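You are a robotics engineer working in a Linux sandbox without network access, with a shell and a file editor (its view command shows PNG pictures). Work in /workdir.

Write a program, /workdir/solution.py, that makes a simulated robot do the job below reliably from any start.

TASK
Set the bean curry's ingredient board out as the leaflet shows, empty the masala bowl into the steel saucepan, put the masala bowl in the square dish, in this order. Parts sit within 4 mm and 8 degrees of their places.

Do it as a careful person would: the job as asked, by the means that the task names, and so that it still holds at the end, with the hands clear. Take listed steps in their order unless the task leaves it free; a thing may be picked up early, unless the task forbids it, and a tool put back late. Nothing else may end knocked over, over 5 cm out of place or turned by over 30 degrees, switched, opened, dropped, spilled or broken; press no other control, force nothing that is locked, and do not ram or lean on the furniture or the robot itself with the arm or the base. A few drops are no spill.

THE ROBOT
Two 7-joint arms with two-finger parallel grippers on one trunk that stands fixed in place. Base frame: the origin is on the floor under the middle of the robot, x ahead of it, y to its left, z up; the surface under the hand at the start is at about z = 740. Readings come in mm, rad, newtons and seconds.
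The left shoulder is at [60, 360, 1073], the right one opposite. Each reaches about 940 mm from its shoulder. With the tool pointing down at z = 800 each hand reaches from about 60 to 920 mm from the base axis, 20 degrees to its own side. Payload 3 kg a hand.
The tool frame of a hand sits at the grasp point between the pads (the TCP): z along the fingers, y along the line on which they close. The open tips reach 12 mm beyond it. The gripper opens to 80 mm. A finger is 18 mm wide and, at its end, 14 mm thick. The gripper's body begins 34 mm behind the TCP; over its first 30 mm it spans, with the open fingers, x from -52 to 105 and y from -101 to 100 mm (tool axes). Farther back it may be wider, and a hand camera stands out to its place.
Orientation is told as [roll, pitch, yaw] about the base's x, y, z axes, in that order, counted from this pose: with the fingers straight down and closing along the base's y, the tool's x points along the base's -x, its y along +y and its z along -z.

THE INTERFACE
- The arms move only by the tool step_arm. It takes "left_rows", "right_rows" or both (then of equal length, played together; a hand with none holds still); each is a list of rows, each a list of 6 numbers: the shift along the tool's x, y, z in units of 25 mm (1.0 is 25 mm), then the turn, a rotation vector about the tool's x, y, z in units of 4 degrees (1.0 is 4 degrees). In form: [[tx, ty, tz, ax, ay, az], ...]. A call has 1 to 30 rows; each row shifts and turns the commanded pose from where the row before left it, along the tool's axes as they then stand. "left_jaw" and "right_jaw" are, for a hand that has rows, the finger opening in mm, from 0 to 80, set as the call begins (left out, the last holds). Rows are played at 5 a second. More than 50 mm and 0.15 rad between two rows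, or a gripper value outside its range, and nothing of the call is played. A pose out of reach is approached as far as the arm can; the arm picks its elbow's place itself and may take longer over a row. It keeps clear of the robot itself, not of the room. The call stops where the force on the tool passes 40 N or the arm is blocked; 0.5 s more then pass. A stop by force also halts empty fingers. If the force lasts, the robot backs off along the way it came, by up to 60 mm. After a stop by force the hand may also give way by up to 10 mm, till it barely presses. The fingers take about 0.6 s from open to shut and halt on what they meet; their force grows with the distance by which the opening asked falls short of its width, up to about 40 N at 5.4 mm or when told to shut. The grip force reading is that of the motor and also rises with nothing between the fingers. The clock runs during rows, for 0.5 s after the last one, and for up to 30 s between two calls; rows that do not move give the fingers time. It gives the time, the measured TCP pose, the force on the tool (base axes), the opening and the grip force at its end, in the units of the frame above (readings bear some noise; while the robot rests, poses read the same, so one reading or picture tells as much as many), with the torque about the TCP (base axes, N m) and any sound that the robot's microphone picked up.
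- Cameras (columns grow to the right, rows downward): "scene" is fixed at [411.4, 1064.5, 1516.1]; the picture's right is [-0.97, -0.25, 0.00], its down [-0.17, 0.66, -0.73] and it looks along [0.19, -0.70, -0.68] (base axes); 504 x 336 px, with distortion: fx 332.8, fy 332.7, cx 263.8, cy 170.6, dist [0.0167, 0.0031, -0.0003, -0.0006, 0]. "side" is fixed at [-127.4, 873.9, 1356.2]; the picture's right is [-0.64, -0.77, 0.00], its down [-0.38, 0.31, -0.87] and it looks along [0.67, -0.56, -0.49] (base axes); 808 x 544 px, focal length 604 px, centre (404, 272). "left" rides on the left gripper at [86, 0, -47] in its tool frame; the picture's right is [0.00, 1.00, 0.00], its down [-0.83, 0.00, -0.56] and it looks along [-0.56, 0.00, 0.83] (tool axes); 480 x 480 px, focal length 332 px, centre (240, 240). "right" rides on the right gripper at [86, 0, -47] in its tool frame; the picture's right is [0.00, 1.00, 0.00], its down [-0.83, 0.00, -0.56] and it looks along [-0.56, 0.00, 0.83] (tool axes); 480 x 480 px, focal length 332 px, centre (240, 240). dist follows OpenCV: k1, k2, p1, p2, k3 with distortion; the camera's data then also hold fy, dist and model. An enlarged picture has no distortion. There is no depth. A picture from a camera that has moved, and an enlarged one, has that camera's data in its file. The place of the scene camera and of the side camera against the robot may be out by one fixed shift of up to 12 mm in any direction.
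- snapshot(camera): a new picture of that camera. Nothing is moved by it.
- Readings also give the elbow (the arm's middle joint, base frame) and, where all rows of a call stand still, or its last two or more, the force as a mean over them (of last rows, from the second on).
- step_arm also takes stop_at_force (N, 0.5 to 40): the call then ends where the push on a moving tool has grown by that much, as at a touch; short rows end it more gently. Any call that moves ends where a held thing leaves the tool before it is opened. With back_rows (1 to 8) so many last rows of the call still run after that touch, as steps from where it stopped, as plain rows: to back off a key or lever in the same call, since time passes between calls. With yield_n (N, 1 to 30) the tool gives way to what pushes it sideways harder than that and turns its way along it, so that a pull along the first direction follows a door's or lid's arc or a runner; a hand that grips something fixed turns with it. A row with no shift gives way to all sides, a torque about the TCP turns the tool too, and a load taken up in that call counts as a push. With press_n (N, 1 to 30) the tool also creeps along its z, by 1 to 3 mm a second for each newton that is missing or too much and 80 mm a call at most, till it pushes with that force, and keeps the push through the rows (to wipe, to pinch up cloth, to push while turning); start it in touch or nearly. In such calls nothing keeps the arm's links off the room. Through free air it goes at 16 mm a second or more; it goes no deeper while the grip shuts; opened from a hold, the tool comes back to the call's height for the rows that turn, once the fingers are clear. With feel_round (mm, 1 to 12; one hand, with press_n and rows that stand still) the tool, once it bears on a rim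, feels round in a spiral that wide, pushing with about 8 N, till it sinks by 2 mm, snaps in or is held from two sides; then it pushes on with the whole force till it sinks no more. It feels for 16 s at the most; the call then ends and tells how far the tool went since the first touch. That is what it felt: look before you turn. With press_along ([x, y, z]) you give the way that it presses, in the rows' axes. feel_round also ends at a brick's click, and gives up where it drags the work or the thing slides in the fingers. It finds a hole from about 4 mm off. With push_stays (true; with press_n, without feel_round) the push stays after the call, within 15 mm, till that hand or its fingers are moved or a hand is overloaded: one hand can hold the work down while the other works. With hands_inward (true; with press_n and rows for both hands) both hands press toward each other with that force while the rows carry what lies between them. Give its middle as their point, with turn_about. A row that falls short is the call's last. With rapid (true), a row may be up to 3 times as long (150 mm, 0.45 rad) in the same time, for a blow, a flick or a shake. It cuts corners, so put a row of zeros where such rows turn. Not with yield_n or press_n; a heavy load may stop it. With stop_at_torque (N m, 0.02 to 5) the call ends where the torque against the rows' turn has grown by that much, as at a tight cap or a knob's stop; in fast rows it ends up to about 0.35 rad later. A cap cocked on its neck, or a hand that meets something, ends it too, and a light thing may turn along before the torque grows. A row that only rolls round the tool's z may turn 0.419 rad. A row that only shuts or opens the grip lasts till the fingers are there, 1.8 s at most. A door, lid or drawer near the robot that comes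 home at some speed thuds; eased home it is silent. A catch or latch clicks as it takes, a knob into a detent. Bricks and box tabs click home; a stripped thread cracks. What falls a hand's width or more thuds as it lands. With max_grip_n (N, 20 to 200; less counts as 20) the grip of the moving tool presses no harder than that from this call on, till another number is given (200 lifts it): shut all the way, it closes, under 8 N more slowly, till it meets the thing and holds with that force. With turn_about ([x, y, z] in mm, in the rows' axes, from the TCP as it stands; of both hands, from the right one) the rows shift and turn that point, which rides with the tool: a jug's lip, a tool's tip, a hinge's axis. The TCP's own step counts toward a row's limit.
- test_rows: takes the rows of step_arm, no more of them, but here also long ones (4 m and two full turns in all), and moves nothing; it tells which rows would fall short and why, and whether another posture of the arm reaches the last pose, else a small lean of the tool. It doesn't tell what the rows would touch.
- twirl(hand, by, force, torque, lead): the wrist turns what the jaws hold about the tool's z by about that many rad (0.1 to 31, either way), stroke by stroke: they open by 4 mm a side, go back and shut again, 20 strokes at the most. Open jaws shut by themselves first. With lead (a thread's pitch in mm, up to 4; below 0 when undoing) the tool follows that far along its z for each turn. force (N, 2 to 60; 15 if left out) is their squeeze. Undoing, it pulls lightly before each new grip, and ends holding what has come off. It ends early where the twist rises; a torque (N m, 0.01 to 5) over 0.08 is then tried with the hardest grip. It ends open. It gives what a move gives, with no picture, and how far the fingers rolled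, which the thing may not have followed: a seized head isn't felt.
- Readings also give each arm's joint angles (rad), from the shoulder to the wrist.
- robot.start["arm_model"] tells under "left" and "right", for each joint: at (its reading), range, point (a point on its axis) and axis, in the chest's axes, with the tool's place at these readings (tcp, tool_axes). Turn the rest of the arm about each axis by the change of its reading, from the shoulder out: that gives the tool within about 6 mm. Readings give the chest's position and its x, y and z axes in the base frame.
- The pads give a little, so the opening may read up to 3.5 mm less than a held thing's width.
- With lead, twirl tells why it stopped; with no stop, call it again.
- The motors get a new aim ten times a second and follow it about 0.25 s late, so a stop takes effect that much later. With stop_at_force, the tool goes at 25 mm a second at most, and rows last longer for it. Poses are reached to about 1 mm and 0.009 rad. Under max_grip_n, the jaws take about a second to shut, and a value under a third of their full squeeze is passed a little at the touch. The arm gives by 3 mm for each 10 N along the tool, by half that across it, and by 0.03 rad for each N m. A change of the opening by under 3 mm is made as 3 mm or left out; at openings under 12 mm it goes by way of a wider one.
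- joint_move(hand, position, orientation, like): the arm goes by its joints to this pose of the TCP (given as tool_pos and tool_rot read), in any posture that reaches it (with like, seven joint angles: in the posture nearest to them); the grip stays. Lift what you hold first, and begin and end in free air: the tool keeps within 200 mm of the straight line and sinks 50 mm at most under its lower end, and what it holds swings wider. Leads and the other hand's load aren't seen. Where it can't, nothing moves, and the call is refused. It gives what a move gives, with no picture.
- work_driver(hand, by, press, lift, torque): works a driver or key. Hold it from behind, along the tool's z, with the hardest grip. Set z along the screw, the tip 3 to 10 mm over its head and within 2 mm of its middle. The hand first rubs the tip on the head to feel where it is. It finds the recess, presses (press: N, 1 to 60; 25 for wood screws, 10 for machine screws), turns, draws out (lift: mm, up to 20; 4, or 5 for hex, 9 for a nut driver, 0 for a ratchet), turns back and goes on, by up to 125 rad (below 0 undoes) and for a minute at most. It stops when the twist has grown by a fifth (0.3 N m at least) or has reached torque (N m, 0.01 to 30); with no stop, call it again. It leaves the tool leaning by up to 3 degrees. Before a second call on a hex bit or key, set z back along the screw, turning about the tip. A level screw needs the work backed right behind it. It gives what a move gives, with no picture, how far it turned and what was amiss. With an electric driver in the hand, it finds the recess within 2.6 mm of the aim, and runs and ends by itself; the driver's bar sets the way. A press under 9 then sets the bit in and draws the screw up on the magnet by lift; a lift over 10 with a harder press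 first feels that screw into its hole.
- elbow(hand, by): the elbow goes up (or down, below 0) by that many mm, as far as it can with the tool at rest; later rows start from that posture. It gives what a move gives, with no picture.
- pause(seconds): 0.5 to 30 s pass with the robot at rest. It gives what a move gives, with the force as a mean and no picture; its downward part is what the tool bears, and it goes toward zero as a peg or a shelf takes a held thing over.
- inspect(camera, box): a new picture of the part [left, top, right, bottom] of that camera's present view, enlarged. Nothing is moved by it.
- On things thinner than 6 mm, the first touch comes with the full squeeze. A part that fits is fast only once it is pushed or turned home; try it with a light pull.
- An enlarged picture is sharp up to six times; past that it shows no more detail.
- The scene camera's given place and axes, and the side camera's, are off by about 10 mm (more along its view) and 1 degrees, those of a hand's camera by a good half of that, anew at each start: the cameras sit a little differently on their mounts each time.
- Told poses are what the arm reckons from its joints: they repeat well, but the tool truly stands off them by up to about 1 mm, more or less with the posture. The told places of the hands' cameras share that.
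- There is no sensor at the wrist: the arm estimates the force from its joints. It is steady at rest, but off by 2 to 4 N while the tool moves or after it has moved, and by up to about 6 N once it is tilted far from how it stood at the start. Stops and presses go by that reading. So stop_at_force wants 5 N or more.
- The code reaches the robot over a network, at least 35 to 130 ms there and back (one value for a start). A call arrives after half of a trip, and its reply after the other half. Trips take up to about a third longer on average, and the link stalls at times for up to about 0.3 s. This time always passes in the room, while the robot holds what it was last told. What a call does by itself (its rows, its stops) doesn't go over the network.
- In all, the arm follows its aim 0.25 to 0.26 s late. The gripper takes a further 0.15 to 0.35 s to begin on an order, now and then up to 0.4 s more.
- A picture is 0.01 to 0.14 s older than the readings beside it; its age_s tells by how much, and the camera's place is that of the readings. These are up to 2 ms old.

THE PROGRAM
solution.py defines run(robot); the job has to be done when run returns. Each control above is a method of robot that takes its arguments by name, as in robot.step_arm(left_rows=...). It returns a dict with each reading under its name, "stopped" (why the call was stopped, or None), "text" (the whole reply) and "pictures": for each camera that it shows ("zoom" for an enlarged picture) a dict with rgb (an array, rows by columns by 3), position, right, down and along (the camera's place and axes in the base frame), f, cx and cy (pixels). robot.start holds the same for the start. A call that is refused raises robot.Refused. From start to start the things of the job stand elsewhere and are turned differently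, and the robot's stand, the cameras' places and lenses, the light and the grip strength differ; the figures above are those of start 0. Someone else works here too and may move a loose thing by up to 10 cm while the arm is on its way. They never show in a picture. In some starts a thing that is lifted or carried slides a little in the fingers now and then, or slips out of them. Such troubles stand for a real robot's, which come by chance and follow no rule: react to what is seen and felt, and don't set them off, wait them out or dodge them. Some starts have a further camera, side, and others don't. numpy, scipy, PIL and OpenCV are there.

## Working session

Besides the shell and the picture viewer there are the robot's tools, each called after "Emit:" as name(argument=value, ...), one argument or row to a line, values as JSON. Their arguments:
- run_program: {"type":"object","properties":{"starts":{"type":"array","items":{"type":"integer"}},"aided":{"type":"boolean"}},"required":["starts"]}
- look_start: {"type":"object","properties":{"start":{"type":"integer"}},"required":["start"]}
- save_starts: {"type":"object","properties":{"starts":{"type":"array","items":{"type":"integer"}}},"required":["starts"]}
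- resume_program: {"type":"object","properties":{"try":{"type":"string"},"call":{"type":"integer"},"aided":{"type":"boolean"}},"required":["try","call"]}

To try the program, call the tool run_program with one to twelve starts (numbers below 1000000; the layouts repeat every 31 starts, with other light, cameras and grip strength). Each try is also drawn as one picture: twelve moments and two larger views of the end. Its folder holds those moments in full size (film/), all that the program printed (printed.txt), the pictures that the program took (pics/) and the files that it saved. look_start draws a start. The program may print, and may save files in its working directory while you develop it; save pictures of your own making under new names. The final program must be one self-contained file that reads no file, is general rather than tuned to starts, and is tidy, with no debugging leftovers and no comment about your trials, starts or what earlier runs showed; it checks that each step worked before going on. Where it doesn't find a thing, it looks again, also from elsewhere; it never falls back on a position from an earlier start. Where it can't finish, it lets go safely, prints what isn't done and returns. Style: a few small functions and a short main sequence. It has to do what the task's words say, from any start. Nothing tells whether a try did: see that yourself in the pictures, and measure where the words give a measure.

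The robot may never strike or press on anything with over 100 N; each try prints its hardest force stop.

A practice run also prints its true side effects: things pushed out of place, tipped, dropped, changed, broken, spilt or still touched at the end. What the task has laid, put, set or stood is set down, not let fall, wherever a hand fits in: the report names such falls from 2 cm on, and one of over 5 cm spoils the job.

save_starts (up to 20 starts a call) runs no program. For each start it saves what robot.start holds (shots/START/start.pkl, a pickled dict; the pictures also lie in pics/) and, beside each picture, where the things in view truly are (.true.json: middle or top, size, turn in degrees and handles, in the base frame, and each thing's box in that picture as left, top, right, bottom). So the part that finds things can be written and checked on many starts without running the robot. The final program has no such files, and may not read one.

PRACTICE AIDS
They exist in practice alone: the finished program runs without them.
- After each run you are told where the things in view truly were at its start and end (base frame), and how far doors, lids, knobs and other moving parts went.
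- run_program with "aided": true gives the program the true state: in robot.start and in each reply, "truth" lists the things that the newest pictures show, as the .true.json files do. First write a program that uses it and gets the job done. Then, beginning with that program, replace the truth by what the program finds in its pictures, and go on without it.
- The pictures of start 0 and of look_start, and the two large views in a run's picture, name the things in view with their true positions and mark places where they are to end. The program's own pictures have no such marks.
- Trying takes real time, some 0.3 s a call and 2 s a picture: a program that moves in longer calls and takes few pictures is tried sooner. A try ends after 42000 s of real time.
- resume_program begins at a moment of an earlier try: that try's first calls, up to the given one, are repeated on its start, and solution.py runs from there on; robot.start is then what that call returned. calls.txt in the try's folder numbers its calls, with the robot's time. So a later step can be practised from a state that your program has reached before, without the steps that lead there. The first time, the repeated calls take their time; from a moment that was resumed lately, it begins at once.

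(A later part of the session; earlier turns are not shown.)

View /workdir/runs/040_start189/film.png

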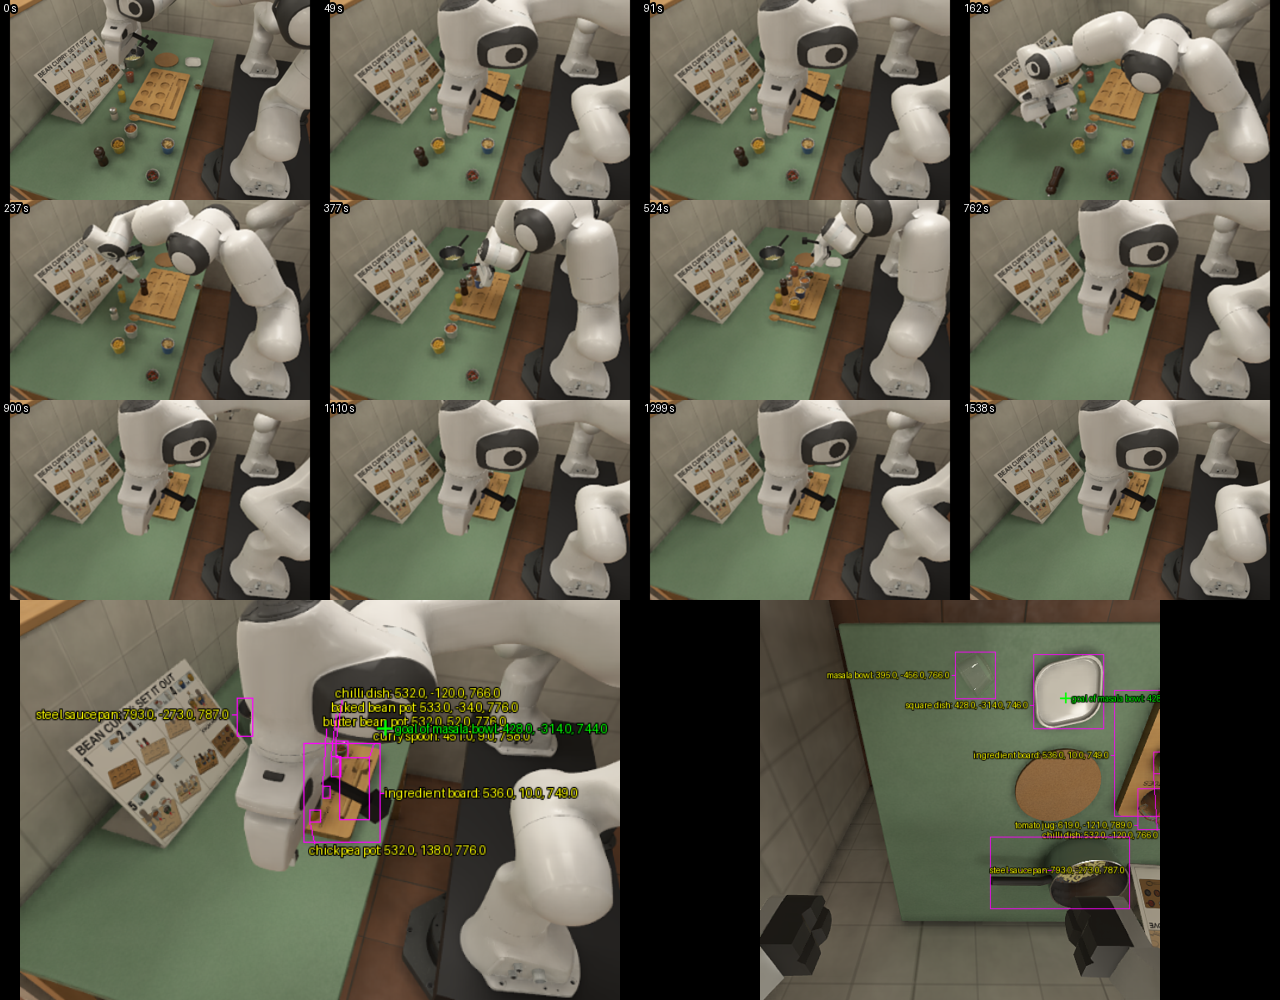

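```bash
cd /workdir; ls; cat p4_plan.py
```

```text
__pycache__
bowl_cases.pkl
build.sh
chk.py
data
dev.py
e1.py
ed.py
ev.sh
exp1.py
exp2.py
exp3.py
f_edge.py
fake.py
fix5_left.npy
glass_cases.pkl
leaflets.pkl
lib0.py
lib1.py
lie_cases.pkl
lie_data.py
m_board.py
m_col.py
m_leaf.py
m_prof.py
mkdata.py
n.sh
o1.txt
o2.txt
p1_head.py
p2_models.py
p2_old.py
p2_v31.py
p2_v35.py
p2_v39.py
p2_v40.py
p3_keep.py
p3_old.py
p3_v31.py
p3_v35.py
p3_v39.py
p3_v40.py
p3_vision.py
p4_plan.py
p4_v31.py
p4_v35.py
p4_v39.py
p4_v40.py
p5_arm.py
p5_old.py
p6_task.py
p6_v31.py
p6_v35.py
p6_v39.py
p6_v40.py
p9_dev.py
pics
plan0.py
runs
shots
sol_v31.txt
sol_v35.txt
sol_v39.txt
sol_v40.txt
solution.py
start0
t1.py
t2.py
t3.py
t4.py
t5.py
t_bowl.py
t_cal.py
t_cal2.py
t_cal3.py
t_cal4.py
t_cal5.py
t_edge.py
t_face.py
t_face2.py
t_find.py
t_fine.py
t_glass.py
t_glass2.py
t_glass3.py
t_glass4.py
t_glass5.py
t_hover.py
t_lie.py
t_lie2.py
t_lie3.py
t_lie4.py
t_lie5.py
t_lie6.py
t_m.py
t_more.py
t_plan.py
t_plan2.py
t_plan3.py
t_plan4.py
t_plan5.py
t_sight.py
t_survey.py
t_up.py
t_why.py
t_why2.py
tp.sh
util.py
v
vis0.py
vis1.py
x_bowl.py
x_flip.py
x_shake.py
x_spoon.py
x_test.py
x_topple.py

# ---------------------------------------------------------------- planning

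SHOULDER = {'left': np.array([60.0, 360, 1073]), 'right': np.array([60.0, -360, 1073])}
OTHER = {'left': 'right', 'right': 'left'}
WRIST_MIDDLE = {'left': -45, 'right': 45}            # middle of the wrist's turn, against the arm's heading
LEANS = (0, -10, 10, -20, 20, -28, 28, -36, 36, -45, 45)
LYING_LEANS = (-30, -45, -60, 60, -75, 75, -90, 90, -105, 105, -120, 120, 135, 150)
POURING_LEAN = -35                                   # the hand leans back, so it need not turn far to pour
POURING_ROLL = 125
FINGER_POINTS = 36
BLOCKED = 1000                                       # the cost of what can't be done


def hand_points(opening):
    """Points on the hand's hull in the frame of its pose (z up the hand), the fingers first."""
    fingers = [(x, side * (opening / 2 + y), z) for side in (-1, 1) for x in (-9, 0, 9)
               for y, z in ((0, -12), (14, -12), (0, 6), (14, 6), (20, 15), (26, 24))]
    palm = [(x, y, z) for y in np.linspace(-102, 102, 17)
            for x, z in ((0, 34), (-19, 34), (19, 34), (-25, 62), (25, 62), (-30, 100), (30, 100))]
    mounts = [(x, y, z) for y in (-14, 0, 14)
              for x, z in ((52, 45), (35, 45), (52, 83), (-94, 50), (-108, 72), (-72, 62), (-50, 80))]
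    return np.vstack([fingers, palm, mounts, ring(48, 110, 12), ring(55, 160, 12), ring(70, 210, 12)])


def gap(points, world):
    """Distance of points (..., 3) from the nearest thing; room above a thing counts extra."""
    least = np.full(points.shape[:-1], 1e3)
    for name, pose in world.items():
        x, y, z = np.moveaxis((points - pose[:3]) @ axes(pose), -1, 0)
        if name == 'board':
            parts = [(abs(x) - 180, abs(y) - 122, 3 * (z - BOARD_TOP))]
        elif name == 'leaflet':
            parts = [(abs(x) - 215, z - 268, .57 * z - .82 * y - 4)]
        else:
            parts = [(np.hypot(x - at, y) - radius, 2 * (z - top), -z) for at, radius, top in SOLID[name]
                     if not (at and pose[4])]
        for a, b, c in parts:
            least = np.minimum(least, np.maximum(np.maximum(a, b), c))
    return least


def unwound(hand, poses):
    """The poses, with the yaw counted as the wrist can take it."""
    poses = np.array(poses, float)
    out = poses[..., :2] - SHOULDER[hand][:2]
    middle = np.degrees(np.arctan2(out[..., 1], out[..., 0])) + WRIST_MIDDLE[hand]
    poses[..., 3] = middle + wrapped(poses[..., 3] - middle)
    return poses


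def posture(hand, poses):
    """Distance from shoulder to wrist, the wrist's roll against the arm's heading, and its bend."""
    x, y, z = np.moveaxis(axes(poses), -1, 0)
    arm = poses[:, :3] + 207 * z - SHOULDER[hand]
    out = arm - z * (arm * z).sum(1, keepdims=True)
    out /= np.linalg.norm(out, axis=1, keepdims=True)
    span = np.linalg.norm(arm - 88 * out, axis=1)
    roll = np.degrees(np.arctan2(-(out * y).sum(1), (out * x).sum(1))) * np.sign(WRIST_MIDDLE[hand])
    bend = np.arccos(-(arm * z).sum(1) / span) - np.arccos(np.minimum((span ** 2 + 47600) / (786 * span), 1))
    return span, 45 + wrapped(roll - 45), np.degrees(bend) - 12


def strain(hand, poses):
    """A cost for awkward poses, for those out of reach, and for those where the other arm waits."""
    span, roll, bend = posture(hand, poses)
    cost = sum(np.maximum(excess, 0) for excess in
               ((span - 640) / 8, (320 - span) / 10, (abs(roll - 45) - 110) / 8, (10 - bend) / 2))
    across = placed([[0, 0, 150]], poses)[:, 0, 1] * -np.sign(SHOULDER[hand][1])
    return cost + BLOCKED * ((span > 712) | (span < 255) | (abs(roll - 45) > 150) | (across > 240))


def within_reach(hand, poses):
    """The poses, drawn toward the shoulder or away from it as far as the arm needs."""
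    poses = np.array(poses, float)
    for _ in range(3):
        span, out = posture(hand, poses)[0], poses[:, :2] - SHOULDER[hand][:2]
        poses[:, :2] += out * ((np.clip(span, 260, 705) - span) / np.linalg.norm(out, axis=1))[:, None]
    return poses


def line(start, end, step=30, turn=7):
    """Poses from start (left out) to end, at most a step and a turn apart."""
    change = np.asarray(end) - start
    count = int(np.ceil(max(1, np.linalg.norm(change[:3]) / step, np.linalg.norm(change[3:]) / turn)))
    return np.linspace(start, end, count + 1)[1:]


def chain(corners, step=30, turn=7):
    return np.vstack([line(a, b, step, turn) for a, b in zip(corners, corners[1:])])


def routes(hand, start, end, hull, world):
    """Ways up, across and down that clear everything: the plain one, then higher ones or with the tool upright."""
    low, high = sorted((start[2], end[2]))
    for least, upright in ((high, False), (high + 100, False), (low, True), (high + 100, True)):
        for z in np.arange(min(least, 1200), 1250, 10):
            over = [raised(pose, max(z - pose[2], 0)) for pose in (start, end)]
            over[1:1] = [pose * [1, 1, 1, 1, 0] for pose in over] * upright
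            across = within_reach(hand, np.vstack([over[0], chain(over, 20, 6)]))
            points = placed(hull, across)
            if gap(points, world).min() > 24 and points[..., 2].min() > TABLE + 20:
                break
        yield chain(np.vstack([start, across, end]))


def look_pose(hand, target, world, distance, yaw, lean, yaw_weight):
    """A free pose with the camera on the target, near this yaw and lean; and its cost."""
    poses = grid([0], [0], [0], range(0, 360, 15), (34, 25, 15, 5, -5, -15))
    poses[:, :3] = target - placed([CAMERA + distance * CAMERA_AXES[:, 2]], poses)[:, 0]
    poses = unwound(hand, poses)
    cost = strain(hand, poses) + abs(poses[:, 4] - lean) / 6 + abs(poses[:, 3] - yaw) * yaw_weight
    cost += BLOCKED * (gap(placed(hand_points(80), poses), world).min(1) < 20)
    return poses[cost.argmin()], cost.min()


def holding(pose, holds):
    """The hand's poses for a thing at this pose; a hold is the hand's pose in the upright thing's frame."""
    holds = np.asarray(holds, float)
    lean = holds[..., 4:] + pose[4] * np.sign(np.cos(np.radians(holds[..., 3:4])))
    return np.concatenate([pose[:3] + holds[..., :3] @ axes(pose).T, pose[3] + holds[..., 3:4], lean], -1)


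def in_line(holds):
    """A lying thing that is taken at a slant is turned into line by the closing jaws."""
    return holds + (np.round(holds / 180) * 180 - holds) * [0, 0, 0, 1, 0]


def hold_of(pose, hand_pose):
    """The hold after the jaws have shut, which draws the thing to the middle between them."""
    turn, offset, closing = hand_pose[3] - pose[3], hand_pose[:3] - pose[:3], axes(hand_pose)[:, 1]
    lean = hand_pose[4] - pose[4] * np.sign(np.cos(np.radians(turn)))
    hold = np.r_[(offset - closing * (offset @ closing)) @ axes(pose), turn, lean]
    return in_line(hold) if pose[4] else hold


def approach_opening(name, pose):
    return min(80, 2 * SOLID[name][0][1] + 24 if pose[4] else GRIP[name][1] + 16)


def all_holds(name, pose, pouring=False):
    """Ways to hold a thing, as an array (kinds, ways, 5); the fingers clear its foot, the palm its rim."""
    leans = LYING_LEANS if pose[4] else [POURING_LEAN] if pouring else LEANS
    heights = np.linspace(GRIP[name][0], 15, 3 if pose[4] else 1)
    spots, turns = (range(-90, 51, 10), (0, 180)) if name == 'spoon' else ([0], range(0, 360, 10))
    holds = np.array([grid(spots, [0], [z], turns, [lean]) for lean in leans for z in heights])
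    lean = np.radians(abs(holds[..., 4]))
    holds[..., 2] = np.maximum(holds[..., 2] + np.minimum(10 * lean, 8) * (name == 'jug'),
                               12 * np.cos(lean) + 9 * np.sin(lean) + 2.5)
    return holds


def passed_on(holds):
    """The holds with which the other hand takes the spoon over."""
    return holds + np.where(holds[..., :1] < -20, 65, -65) * [1, 0, 0, 0, 0]


def grasp_level(name, pose, world):
    """The pose that the hand aims for: the fingers fit neither into the spoon's slot nor far under a fallen thing."""
    if name == 'spoon' and over_board(pose, world['board']):
        return raised(pose, TABLE + BOARD_TOP - pose[2])
    return raised(pose, 3 * bool(pose[4]))


def hold_costs(name, pose, holds, world, opening):
    """For each hand, the cost of each hold on the thing at this pose, with the jaws that far open."""
    poses = holding(grasp_level(name, pose, world), holds).reshape(-1, 5)
    slant = abs(np.sin(np.radians(holds[..., 3].ravel()))) * bool(pose[4])
    cost = abs(poses[:, 4]) / 8 + 20 * slant + RNG.random(len(poses))
    cost += BLOCKED * ((abs(poses[:, 4]) > 62) | (slant > .7))
    if name == 'spoon':
        blind = (holds[..., 3].ravel() > 90) & over_board(pose, world['board'])   # its bowl before the camera
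        cost += abs(holds[..., 0].ravel() - 20) / 15 + BLOCKED * blind
    tried = poses[cost < BLOCKED]
    points = placed(hand_points(opening), tried)
    room = np.minimum(gap(points, without(world, name)).min(1), 2 * (points[:, FINGER_POINTS:, 2].min(1) - TABLE - 3))
    own = gap(placed(hand_points(approach_opening(name, pose)), tried), {name: pose}).min(1)
    cost[cost < BLOCKED] += np.maximum(16 - room, 0) ** 2 / 8 + BLOCKED * ((room < 4) | (own < 4))
    return {hand: (cost + np.maximum(strain(hand, poses), strain(hand, raised(poses, 130)))).reshape(holds.shape[:2])
            for hand in SHOULDER}


def pick_costs(name, pose, holds, world):
    return hold_costs(name, pose, holds, world, approach_opening(name, pose))


def put_costs(name, pose, holds, world):
    return hold_costs(name, pose, holds, world, GRIP[name][1] + 9)


def ease(name, world):
    """The cost of the easiest hold on the thing where it stands."""
    return np.min([*pick_costs(name, world[name], all_holds(name, world[name]), world).values()])


def plan_moves(name, start, goals, world, bias, pouring=False, passing=False):
    """For each goal, the cheapest (cost, hand, hold) that takes the thing there; a round one may arrive at any turn."""
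    hands = sorted(SHOULDER, key=lambda hand: np.linalg.norm(world['pan'][:3] - SHOULDER[hand]))[:2 - pouring]
    holds = all_holds(name, start, pouring)
    picks = pick_costs(name, start, holds, world)
    least = np.min([*picks.values()], (0, 2))
    kinds = least <= max(least.min(), BLOCKED)
    for goal in goals:
        arriving = passed_on(holds) if passing else in_line(holds) if goal[4] else holds
        puts, plans = put_costs(name, goal, arriving[kinds], world), []
        for hand in hands:
            for ways, pick, put in zip(holds[kinds], picks[hand][kinds], puts[OTHER[hand] if passing else hand]):
                cost = pick + (put if name in POINTING else put.min()) + bias(hand, ways)
                if pouring:
                    cost += abs(posture(hand, holding(start, ways))[1] - POURING_ROLL) / 20
                plans.append((cost.min(), hand, ways[cost.argmin()]))
        yield min(plans, key=lambda plan: plan[0])


def best_spin(name, goal, hand, hold, yaw, world):
    """A turn to add to a round thing's goal, so that the hand has room and need not turn far from this yaw."""
    if name in POINTING or goal[4]:
        return np.zeros(5)
    turns = grid([0], [0], [0], range(0, 360, 10), [0])
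    swing = abs(unwound(hand, holding(goal, hold + turns))[:, 3] - yaw)
    return turns[(put_costs(name, goal, hold + turns[None], world)[hand] + swing / 80).argmin()]


def free_spots(name, views, world, lean):
    """Poses, upright or lying, on bare table with room all round, the nearest first."""
    turns = world['board'][3] + np.arange(0, 360, 90) if name in POINTING or lean else [world[name][3]]
    poses = grid(range(360, 880, 40), range(-500, 700, 40), [TABLE], turns, [0])
    room, foot = (placed(body(name, margin), [0, 0, 0, 0, lean]) for margin in (22, 12))
    poses = poses[gap(placed(room, poses), without(world, name)).min(1) > 10]
    green = [likeness([(point[None], GREEN, 'top')], views, poses) for point in foot * [1, 1, 0]]
    poses = poses[np.min(green, 0) > .3] + [0, 0, 0, 0, lean]
    return resting(name, poses[np.argsort(np.linalg.norm((poses - world[name])[:, :2], axis=1))], world)


def plan_detour(name, goal, views, world, later, bias, pouring, passing):
    """A free spot from which the thing can later go on to its goal, and the plan that takes it there.

    A fallen thing that can't be stood up from where it lies is first laid down where it can.
    """
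    for lean in sorted({0, world[name][4]}):
        spots, options = free_spots(name, views, world, lean), []
        for spot, first in zip(spots, plan_moves(name, world[name], spots, world, bias, passing=passing)):
            if first[0] < BLOCKED:
                onward = np.r_[spot[:2], TABLE, 0, 0] if lean else goal
                total = first[0] + next(plan_moves(name, spot, [onward], later, bias, pouring and not lean))[0]
                options += [(total, spot, first)] * bool(total < BLOCKED)
            if len(options) == 12:
                break
        if options:
            return min(options, key=lambda option: option[0])[1:]
    raise Trouble(f'there is no way to bring the {name} to the goal')


def meeting(hand, hold):
    """The hand's pose where the spoon, standing on end, is passed from hand to hand."""
    side, along = np.sign(SHOULDER[hand][1]), hold[0] * np.cos(np.radians(hold[3]))
    return np.array([520, side * (hold[2] - 7), 1060 + along, -90 * side, hold[4] - 90])


def shaking(pose):
    """Quick strokes to and fro, then from side to side, which frees what clings at the rim."""
    return np.array([shifted(pose, *np.multiply(stroke, way)) for stroke in ((12, 0, 8), (0, 15, 0))
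                     for way in [1, -1] * 5 + [0]])


def plan_pour(hand, hull, world):
    """Sweeps over the pan that tip the bowl from too little to pour to well past level, the best first."""
    options, out = [], world['pan'][:2] - SHOULDER[hand][:2]
    for roll, height in grid(range(95, 160, 10), range(165, 200, 10)):
        yaw = np.degrees(np.arctan2(out[1], out[0])) + roll * np.sign(WRIST_MIDDLE[hand])
        start = shifted(np.r_[world['pan'][:3], yaw, 0], -15, 0, height) + [0, 0, 0, 0, POURING_LEAN + 45]
        sweep = np.vstack([start, line(start, start + [0, 0, 30, 0, 95], turn=3)])
        room = gap(placed(hull, np.vstack([sweep, shaking(sweep[-1])])), world).min()
        span = posture(hand, sweep)[0].max()
        cost = abs(roll - POURING_ROLL) / 10 + height / 10 + max(22 - room, 0) / 3 + max(span - 680, 0) / 5
        options += [(cost, sweep)] * bool(room > 12)
    return [sweep for _, sweep in sorted(options, key=lambda option: option[0])]
```

```bash
cd /workdir; cat p6_task.py
```

```text
# ---------------------------------------------------------------- the job

SURVEY = {'left': [(420, 170, 1150, 0, 0), (680, 200, 1130, 0, 12), (680, 520, 1130, 0, 12), (420, 560, 1150, 0, 0)],
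          'right': [(420, -80, 1150, 0, 0), (680, -110, 1130, 0, 12), (680, -400, 1130, 0, 12),
                    (420, -400, 1150, 0, 0)]}
FAR_LOOKS = ((35, 340, 34), (-125, 340, 15))         # turn of the wrist, distance and lean
NEAR_LOOKS = ((-125, 215, 5), (-45, 215, 5), (35, 215, 5), (120, 215, 5))
TRIES = 6
PLAY = 2.6                                           # a thing that is farther off may rest on its pocket's rim
DRIFT = {'spoon': 5, 'dish': 8, 'bowl': 9, 'pan': 16}    # more than this between two looks: it was moved
AWKWARD = 42                                         # a move that costs more is made by way of a free spot


class Cook:
    """What is known of the table, and the steps of the job."""

    def __init__(self, robot):
        self.arms = {hand: Arm(robot, hand) for hand in SHOULDER}
        self.arm = self.arms['right']
        self.world, self.views = {}, {}
        self.seated, self.face_down, self.emptied = [], None, False
        self.load = self.hold = self.width = self.origin = None
        self.plan, self.failed = (None, None), []

    # Getting about

    def park(self):
        """Take the empty hand aside, and its arm back to a plain posture."""
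        try:
            self.travel(PARK[self.arm.hand], 80)
        except Trouble:
            self.arm.rise(200)
        if self.arm.wound_up():
            self.arm.unwind()

    def use(self, hand):
        """Go on with this hand; the other one waits aside."""
        if self.arm.hand != hand or self.arm.wound_up():
            self.park()
            self.arm = self.arms[hand]

    def bias(self, hand, holds):
        """A cost for changing hands, and for holds like those that have failed in this step."""
        again = [abs(wrapped(holds[:, 3] - hold[3])) < 35 for other, hold in self.failed if other == hand]
        return 3 * (hand != self.arm.hand) + 6 * sum(again)

    def load_points(self, hand_pose):
        """The hull of what is carried, with the hand at this pose."""
        lean = np.r_[0, 0, 0, self.hold[3:]]
        return placed((body(self.load) - self.hold[:3]) @ axes(lean), hand_pose)

    def hull(self):
        hand = hand_points(self.arm.read('opening') if self.load else 80)
        return np.vstack([hand, self.load_points(np.zeros(5))]) if self.load else hand

    def travel(self, pose, jaw=None):
        arm, world = self.arm, without(self.world, self.load)
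        ways = routes(arm.hand, arm.pose(), unwound(arm.hand, pose), self.hull(), world)
        way = next(filter(arm.reaches, ways), None)
        if way is None:
            arm.stuck = True
            raise Trouble(f'there is no way for the {arm.hand} arm')
        arm.move(way, jaw)
        if self.load:
            self.check_grip()

    # Looking

    def survey(self, missed=None):
        """Look over the whole table with both hands and find everything that is not yet set out."""
        for hand in ('left', 'right'):
            self.use(hand)
            self.views[hand] = []
            for pose in SURVEY[hand]:
                self.travel(pose, 80)
                self.views[hand].append(self.arm.look())
        if 'board' not in self.world:
            self.calibrate()
        self.find_leaflet()
        self.world.update(find_all(self.all_views(), self.world, self.known(), missed))
        for view in self.all_views():                          # what is set out will leave bare table behind
            view.tint *= view.without({name: self.world[name] for name in PLACES}, 12).free

    def known(self):
        """The things that are no longer sought by their colours."""
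        return self.seated + ['bowl'] * self.emptied

    def all_views(self):
        return [view.correct(self.arms[hand].flaws) for hand in self.views for view in self.views[hand]]

    def find_leaflet(self):
        self.world['leaflet'] = find_large('leaflet', self.all_views(), ANYWHERE['leaflet'])

    def calibrate(self):
        """Measure the board, and by it each arm's flaws."""
        self.find_leaflet()                                    # to keep clear of it
        board = find_large('board', self.all_views(), ANYWHERE['board'])
        for hand in ('right', 'left'):
            self.use(hand)
            out, views = board[:2] - SHOULDER[hand][:2], list(self.views[hand])
            target = np.r_[board[:2] - out * max(0, 1 - 620 / np.linalg.norm(out)), TABLE + BOARD_TOP]
            middle = np.degrees(np.arctan2(out[1], out[0])) + WRIST_MIDDLE[hand]
            for turn, distance, lean in FAR_LOOKS + NEAR_LOOKS:
                yaw = middle + turn * np.sign(WRIST_MIDDLE[hand])
                self.travel(look_pose(hand, target, self.world, distance, yaw, lean, 1 / 8)[0])
                views.append(self.arm.look())
            far = views[:-len(NEAR_LOOKS)]
            fits = [fit_board(far, board + [0, 0, 0, flip, 0], WIDE_WINDOWS, WITH_MOUNT) for flip in (0, 180)]
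            board, flaws, _ = max(fits, key=lambda fit: fit[2])
            board, flaws, support = fit_board(views, board, WINDOWS, WITH_MOUNT, flaws)
            if support < .97:
                board, flaws, support = fit_board(views, board, WINDOWS, WITH_JOINTS, flaws)
            self.arm.flaws = flaws
            if support < .6:
                raise Trouble('the board was not made out')
        self.world['board'] = board

    def measure_board(self, views):
        """Follow the board, which slides easily; gives whether its edges were found."""
        views = [view.without(without(self.world, self.load)) for view in views]
        free = SIDEWAYS if self.load == 'spoon' else FLAT      # the slot is then seen end-on
        for windows in (WINDOWS, WIDE_WINDOWS):
            board, _, support = fit_board(views, self.world['board'], windows, free)
            if support > .55:
                self.move_board(board)
                return True

    def move_board(self, board):
        self.world['board'] = board
        self.world.update({name: place_of(name, board) for name in self.seated})

    def find_board_again(self):
        """Look at the whole board from high up, after it was not where it had been."""
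        old, views = self.world['board'], []
        for turn in (-50, 50):
            yaw = self.arm.pose()[3] + turn
            self.travel(look_pose(self.arm.hand, old[:3], self.world, 420, yaw, 15, 1 / 8)[0], 80)
            views.append(self.look())
        steps = range(-105, 106, 15)
        guess = find_large('board', views, old + grid(steps, steps, [0], range(-30, 31, 10), [0]))
        for board in (guess, old):
            self.move_board(board)
            if self.measure_board(views):
                return

    def look(self):
        """A picture from the working hand, less what it holds."""
        view = self.arm.look()
        if self.load:
            view.hide(self.load_points(self.arm.pose()).reshape(-1, 16, 3))
        return view

    def sight(self, name, view):
        return (sight_glass if name == 'bowl' and self.emptied else sight)(name, view, self.world)

    def look_at(self, name, lean, turn):
        """One close look from above; gives the thing's pose, or None."""
        target = shifted(self.world[name], z=90 if name == 'pan' else 30)[:3]
        looks = {hand: look_pose(hand, target, self.world, 240, arm.pose()[3] + turn, lean,
                                 1 / 10 if turn else 1 / 60)
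                 for hand, arm in self.arms.items()}
        hand = min(looks, key=lambda hand: looks[hand][1] + 3 * (hand != self.arm.hand))
        if looks[hand][1] > BLOCKED:
            return None
        self.use(hand)
        self.travel(looks[hand][0], 80)
        view = self.arm.look()
        pose = self.sight(name, view)
        if pose is not None and name == 'jug' and not pose[4]:
            pose, margin = jug_turn(self.arm.zoom(view, shifted(pose, z=60)[:3], 65), pose)
            pose = pose if margin > .25 else None
        if pose is not None and name == 'spoon' and not over_board(pose, self.world['board']):
            rim = rim_light(self.arm.zoom(view, shifted(pose, 91, z=10)[:3], 45), pose)
            self.face_down = name if rim < .03 else None
        self.follow_neighbours(name, view)
        if pose is not None:
            self.world[name] = pose
            if over_board(pose, self.world['board']):
                self.measure_board([view])
            if np.linalg.norm(shifted(pose, z=30)[:2] - target[:2]) < 30:
                return pose

    def follow_neighbours(self, name, view):
        """Note where other things in full view have gone, if they are no longer at their places."""
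        for other in self.world.keys() & SOLID.keys() - {name, *self.known()}:
            if view.shows(view.project(placed(body(other), self.world[other]))).all():
                if find(other, [view], self.world, near(self.world[other], 20))[1] < .2:
                    pose = self.sight(other, view)
                    self.world[other] = self.world[other] if pose is None else pose

    def locate(self, name):
        """The thing's exact pose: look where it was, then from other sides, then over the whole table."""
        for _ in range(2):
            for lean, turn in ((34, 0), (25, 90), (15, -180)):
                pose = self.look_at(name, lean, turn)
                if pose is not None:
                    return pose
            self.survey(name)
        raise Trouble(f'could not find the {name}')

    def confirm(self, name):
        """Measure the thing once more from where the hand is; it must not have been moved."""
        old, view = self.world[name], self.look()
        new, _ = best_fit(name, view, self.world, [old], .05) if old[4] else sight_upright(name, view, self.world)
        if new is None or np.linalg.norm((new - old)[:2]) > (20 if old[4] else DRIFT.get(name, 7)):
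            raise Trouble(f'no longer see the {name} at the same place')
        trust = .5 if name in ('spoon', 'bowl', 'dish') else 1     # these are now seen at a flat angle
        trust *= not (name == 'spoon' and over_board(old, self.world['board']))
        self.world[name] = old + np.clip(trust * (new - old), -2.5, 2.5) * [1, 1, 0, 0, 0]

    # Handling

    def check_grip(self):
        if self.arm.read('grip_force') < 8 or abs(self.arm.read('opening') - self.width) > 5.5:
            raise Trouble(f'the hand does not hold the {self.load}')

    def pick(self, name, hand, hold):
        def grasp():
            return unwound(hand, holding(grasp_level(name, self.world[name], self.world), hold))

        self.plan = hand, hold
        self.use(hand)
        self.travel(raised(grasp(), 70), approach_opening(name, self.world[name]))
        if name not in (self.face_down, *self.known()):        # a spoon's back and bare glass show only from above
            self.confirm(name)
        self.arm.move(line(self.arm.pose(), raised(grasp(), 55)))
        self.arm.follow(line(self.arm.pose(), grasp()), stop_at_force=6)
        fallen = self.world[name][4] > 0
        if np.linalg.norm((self.arm.pose() - grasp())[:3]) > (13 if fallen else 4):
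            raise Trouble(f'the hand did not get down round the {name}')
        self.arm.set_jaw(GRIP[name][1] - (14 if fallen else 8))
        self.load, self.origin = name, self.world[name]
        self.width = self.arm.read('opening') if fallen else GRIP[name][1]
        self.hold = hold_of(self.origin, self.arm.pose())
        self.check_grip()
        self.arm.rise(45)
        self.check_grip()

    def spin(self, goal):
        return best_spin(self.load, goal, self.arm.hand, self.hold, self.arm.pose()[3], self.world)

    def hand_over(self, pose, height=0):
        return unwound(self.arm.hand, raised(holding(grasp_level(self.load, pose, self.world), self.hold), height))

    def lower(self, pose):
        """Lower the load to this pose by touch; gives how much too high it stays."""
        target = self.hand_over(pose)
        self.arm.move(line(self.arm.pose(), raised(target, 14), 10))
        self.arm.follow(line(self.arm.pose(), raised(target, 0 if self.load == 'spoon' else -5), 3), stop_at_force=5)
        self.check_grip()
        return self.arm.pose()[2] - target[2]

    def release(self, pose):
        self.arm.set_jaw(self.arm.read('opening') + 10)
        self.world[self.load], self.load = pose, None
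        self.arm.rise(70)

    def set_down(self, pose):
        self.travel(self.hand_over(pose, 25))
        self.lower(pose)
        self.release(pose)

    def seat(self):
        """Put the load into its pocket, easing it in if it lands on the rim."""
        def place():
            return place_of(self.load, self.world['board']) + spin

        views, spin = [], self.spin(place_of(self.load, self.world['board']))
        aside = -40 * (self.load == 'spoon')         # the spoon would hide its slot
        for height in (80, 22):
            self.travel(self.hand_over(shifted(place(), y=aside), height))
            views.append(self.look())
            if not self.measure_board(views):
                raise BoardMoved('the board is no longer where it was')
        seat_level = self.hand_over(place())[2]
        if self.lower(place()) > 3.5 and self.load != 'spoon':
            self.arm.press_down()
            if self.arm.pose()[2] > seat_level + 3.5:
                self.arm.press_down(feel_round=4)
            if self.arm.pose()[2] > seat_level + 3.5:
                raise Trouble(f'could not get the {self.load} into the pocket')
        self.release(place())

    def let_go(self):
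        """Put back what is held, or else open the hand, and get clear."""
        if self.load and self.arm.read('grip_force') > 8:
            try:
                self.arm.rise(20)
                return self.set_down(self.origin)
            except Trouble:
                pose = self.arm.pose()
                self.arm.follow(line(pose, raised(pose, TABLE - pose[2]), 5), stop_at_force=5)
        if self.load:
            self.world[self.load][:2] = self.load_points(self.arm.pose()).mean(0)[:2]
            self.arm.set_jaw(self.width + 16)
            self.load = None
        self.arm.rise(70)

    def pass_on(self):
        """Let the other hand take the spoon from the far side, which turns it over."""
        giver, taker, hold = self.arm, self.arms[OTHER[self.arm.hand]], passed_on(self.hold)
        self.travel(meeting(giver.hand, self.hold))
        self.arm, self.load = taker, None
        try:
            self.travel(shifted(meeting(taker.hand, hold), z=70), 40)
            taker.move(line(taker.pose(), meeting(taker.hand, hold)), stop_at_force=8)
            taker.set_jaw(GRIP['spoon'][1] - 8)
        finally:
            holder, self.arm = (taker, giver) if taker.read('grip_force') > 8 else (giver, taker)
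            self.arm.set_jaw(40)
            self.arm.follow(line(self.arm.pose(), shifted(self.arm.pose(), z=70)))
            self.park()
            self.arm, self.load = holder, 'spoon'
        if holder is giver:
            raise Trouble('the other hand did not get hold of the spoon')
        self.hold = hold

    def shift(self, name, goal, later, pouring=False):
        """Stand the thing upright on a free spot from which it can go to the goal when the table is as told."""
        spot, (_, hand, hold) = plan_detour(name, goal, self.all_views(), self.world, later, self.bias,
                                            pouring, name == self.face_down)
        self.pick(name, hand, hold)
        if name == self.face_down:
            self.pass_on()
        self.origin = spot + self.spin(spot)
        self.set_down(self.origin)
        self.locate(name)

    def fetch(self, name, goal, pouring=False):
        """Take the thing so that it can go to the goal, by way of a free spot if need be."""
        for limit in (AWKWARD, BLOCKED, BLOCKED, BLOCKED):
            pose = self.world[name]
            cost, hand, hold = next(plan_moves(name, pose, [goal], self.world, self.bias, pouring))
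            level = not (self.face_down if name == 'spoon' else pose[4] or over_board(pose, self.world['board']))
            if cost < limit and level:
                return self.pick(name, hand, hold)
            self.shift(name, goal, self.world, pouring)
        raise Trouble(f'could not bring the {name} within reach')

    def pour(self):
        """Tip the bowl over the pan, empty it and turn it upright again."""
        arm = self.arm
        for sweep in plan_pour(arm.hand, self.hull(), without(self.world, 'bowl'))[:10]:
            entry = within_reach(arm.hand, np.linspace(sweep[0] - [0, 0, 0, 0, 45], sweep[0], 10))
            self.travel(entry[0])
            if arm.reaches(np.vstack([entry, sweep])):
                break
        else:
            raise Trouble('there is no way to tip the bowl over the pan')
        arm.move(entry)
        try:
            self.confirm('pan')
            arm.move(sweep)
            self.shake_out(sweep[-1])
        finally:
            if arm.read('grip_force') > 8:
                arm.move(np.vstack([line(arm.pose(), sweep[0]), entry[::-1]]))

    def shake_out(self, pose):
        """Shake the tipped bowl until nothing is seen in it; in the end a crumb may stay."""
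        for limit in (.001, .001, .015):
            self.arm.move(shaking(pose))
            self.check_grip()
            if masala_share(self.arm.look(), self.load_points(self.arm.pose())) < limit:
                self.emptied = True
                return
        raise Trouble('the masala sticks in the bowl')

    # The steps

    def is_set(self, name):
        off = self.world[name] - place_of(name, self.world['board'])
        limit = PLAY if len(self.failed) < TRIES / 2 else 3.2
        return np.linalg.norm(off[:2]) < limit and not off[4] and (name not in POINTING or abs(wrapped(off[3])) < 5)

    def clear_the_way(self):
        """Bring nearer now whatever the things set out before it would put out of reach."""
        later = dict(self.world)
        for name in PLACES:
            goal = place_of(name, self.world['board'])
            if ease(name, later) > max(AWKWARD / 2, ease(name, self.world) + 5):
                self.locate(name)
                self.shift(name, goal, later)
            later[name] = goal

    def set_out(self, name):
        self.locate(name)
        if not self.is_set(name):
            self.fetch(name, place_of(name, self.world['board']))
            self.seat()
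            self.locate(name)
        if not self.is_set(name):
            raise Trouble(f'did not get the {name} to the right place')
        self.seated.append(name)

    def bowl_place(self):
        return np.r_[self.world['dish'][:2], TABLE + DISH_FLOOR, 0, 0]

    def empty_bowl(self):
        for name in ('pan', 'dish', 'bowl'):
            self.locate(name)
        if self.world['bowl'][4]:
            print('The bowl has fallen over, so masala may be spilt.')
        self.fetch('bowl', self.bowl_place(), pouring=True)
        self.pour()

    def bowl_in_dish(self):
        off = self.locate('bowl') - self.locate('dish')
        return np.linalg.norm(off[:2]) < (3.2 if len(self.failed) < TRIES / 2 else 8)

    def put_bowl_in_dish(self):
        if not self.load:
            if self.bowl_in_dish():
                return
            self.fetch('bowl', self.bowl_place())
        spin = self.spin(self.bowl_place())
        self.travel(self.hand_over(self.bowl_place() + spin, 75))
        self.confirm('dish')
        if abs(self.lower(self.bowl_place() + spin)) > 6:
            raise Trouble('the bowl did not come down on the dish')
        self.release(self.bowl_place() + spin)
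        if not self.bowl_in_dish():
            raise Trouble('the bowl is not in the middle of the dish')

    def persist(self, step, *args):
        """Try a step until it works, letting go after each trouble; gives whether it did."""
        self.failed, last = [], None
        for _ in range(TRIES):
            try:
                if isinstance(last, BoardMoved):
                    self.find_board_again()
                step(*args)
                return True
            except (Trouble, self.arm.robot.Refused) as trouble:
                print(f'Trouble: {trouble}')
                self.failed.append(self.plan)
                self.let_go()
                last = trouble
        return False


def run(robot):
    cook = Cook(robot)
    steps = [('look over the table', cook.survey), ('clear the way', cook.clear_the_way)]
    steps += [(f'set out the {name}', cook.set_out, name) for name in PLACES]
    steps += [('empty the masala bowl', cook.empty_bowl), ('put the bowl in the dish', cook.put_bowl_in_dish)]
    while steps and cook.persist(*steps[0][1:]):
        steps.pop(0)
    cook.persist(cook.park)
    print('Not done: ' + ', '.join(step[0] for step in steps) if steps else 'Done.')
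```

```bash
cd /workdir; cat p5_arm.py
```

```text
# ---------------------------------------------------------------- moving

PARK = {'left': np.array([400.0, 500, 1150, 0, 0]), 'right': np.array([400.0, -480, 1150, 0, 0])}
PLAIN_POSTURE = [0, -.6, 0, 2.4, 0, 1.4, 0]
TOOL = np.array([-1, 1, -1])                         # the tool's axes against those of the hand's pose


class Arm:
    """One arm, moved by poses, with its camera."""

    def __init__(self, robot, hand):
        self.robot, self.hand, self.reply = robot, hand, robot.start
        self.flaws, self.green, self.yaw, self.stuck = FLAWLESS, None, None, False

    def read(self, key):
        return self.reply[f'{self.hand}_{key}']

    def joints(self):
        """A point on each joint's axis and the axes' directions, as an array (2, 7, 3)."""
        model = self.robot.start['arm_model'][self.hand]
        places, ways = np.add(model['point'], self.robot.start['chest position']), np.array(model['axis'], float)
        for i, angle in enumerate(np.subtract(self.read('joint angles'), model['at'])):
            turn = Rotation.from_rotvec(angle * ways[i])
            places[i:], ways[i:] = places[i] + turn.apply(places[i:] - places[i]), turn.apply(ways[i:])
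        return np.array([places, ways])

    def tool(self):
        """The hand's true place and axes."""
        shift, twist = deflection(self.joints(), self.flaws, self.read('tool_pos'))
        return self.read('tool_pos') + shift, (twist * Rotation.from_euler('xyz', self.read('tool_rot'))).as_matrix()

    def pose(self):
        place, turn = self.tool()
        yaw = np.degrees(np.arctan2(-turn[0, 1], turn[1, 1]))
        pose = unwound(self.hand, [*place, yaw, np.degrees(np.arctan2(-turn[2, 0], turn[2, 2]))])
        if self.yaw is not None:
            pose[3] = self.yaw + wrapped(yaw - self.yaw)
        return pose

    def play(self, rows, jaw=None, **options):
        if jaw is not None:
            options[f'{self.hand}_jaw'] = float(np.clip(jaw, 0, 80))
        self.reply = self.robot.step_arm(**{f'{self.hand}_rows': np.asarray(rows).tolist()}, **options)
        return self.reply['stopped']

    def rows(self, poses):
        place, turn = self.tool()
        places, turns = np.vstack([place, poses[:, :3]]), np.concatenate([turn[None], axes(poses)]) * TOOL
        steps = Rotation.from_matrix(np.swapaxes(turns[:-1], 1, 2) @ turns[1:]).as_rotvec(degrees=True)
        return np.c_[np.einsum('nij,ni->nj', turns[:-1], np.diff(places, axis=0)) / 25, steps / 4]

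    def reaches(self, poses):
        rows = self.rows(poses[np.unique(np.linspace(0, len(poses) - 1, 30).round().astype(int))])
        return 'every row is in reach' in self.robot.test_rows(**{f'{self.hand}_rows': rows.tolist()})['text']

    def follow(self, poses, jaw=None, **options):
        """Go through the poses; gives the reason if that was stopped."""
        rows = self.rows(poses)
        for i in range(0, len(rows), 30):
            stopped = self.play(rows[i:i + 30], jaw, **options)
            left = np.linalg.norm((poses - self.pose())[i:i + 30, :3], axis=1)
            self.yaw = poses[i + left.argmin() if stopped else i + len(left) - 1, 3]
            if stopped or left[-1] > 8:
                self.stuck |= not stopped
                return stopped or 'out of reach'

    def move(self, poses, jaw=None, **options):
        stopped = self.follow(poses, jaw, **options)
        if stopped:
            raise Trouble(f'the {self.hand} arm did not get there ({stopped})')

    def rise(self, by):
        pose = self.pose()
        self.follow(line(pose, raised(pose, by), 18))

    def wound_up(self):
        """Whether the arm has got stuck, or the joints that swing its upper part have turned far."""
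        return self.stuck or abs(np.array(self.read('joint angles'))[[0, 2]]).max() > 1.6

    def unwind(self):
        self.stuck, self.yaw = False, None
        self.reply = self.robot.joint_move(hand=self.hand, position=PARK[self.hand][:3].tolist(),
                                           orientation=[0, 0, 0], like=PLAIN_POSTURE)

    def set_jaw(self, opening):
        if self.play(np.zeros((4, 6)), opening):
            self.play(np.zeros((4, 6)), opening)

    def press_down(self, **options):
        self.play(np.zeros((8, 6)), press_n=6, press_along=(-self.tool()[1][2] * TOOL).tolist(), **options)

    def rest(self, seconds=.5):
        self.reply = self.robot.pause(seconds=seconds)

    def look(self):
        self.rest()
        picture = self.robot.snapshot(camera=self.hand)['pictures'][self.hand]
        view = View(picture, self.read('opening'), self.joints(), self.flaws, self.green)
        self.green = view.green
        return view

    def zoom(self, view, point, radius):
        """An enlarged picture of what lies round this point of the present view."""
        middle, half = view.project(point), view.focal * radius / np.linalg.norm(point - view.position)
        box = np.clip(np.r_[middle - half, middle + half], 0, len(view.free))
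        picture = self.robot.inspect(camera=self.hand, box=box.tolist())['pictures']['zoom']
        return View(picture, self.read('opening'), self.joints(), self.flaws, self.green)
```

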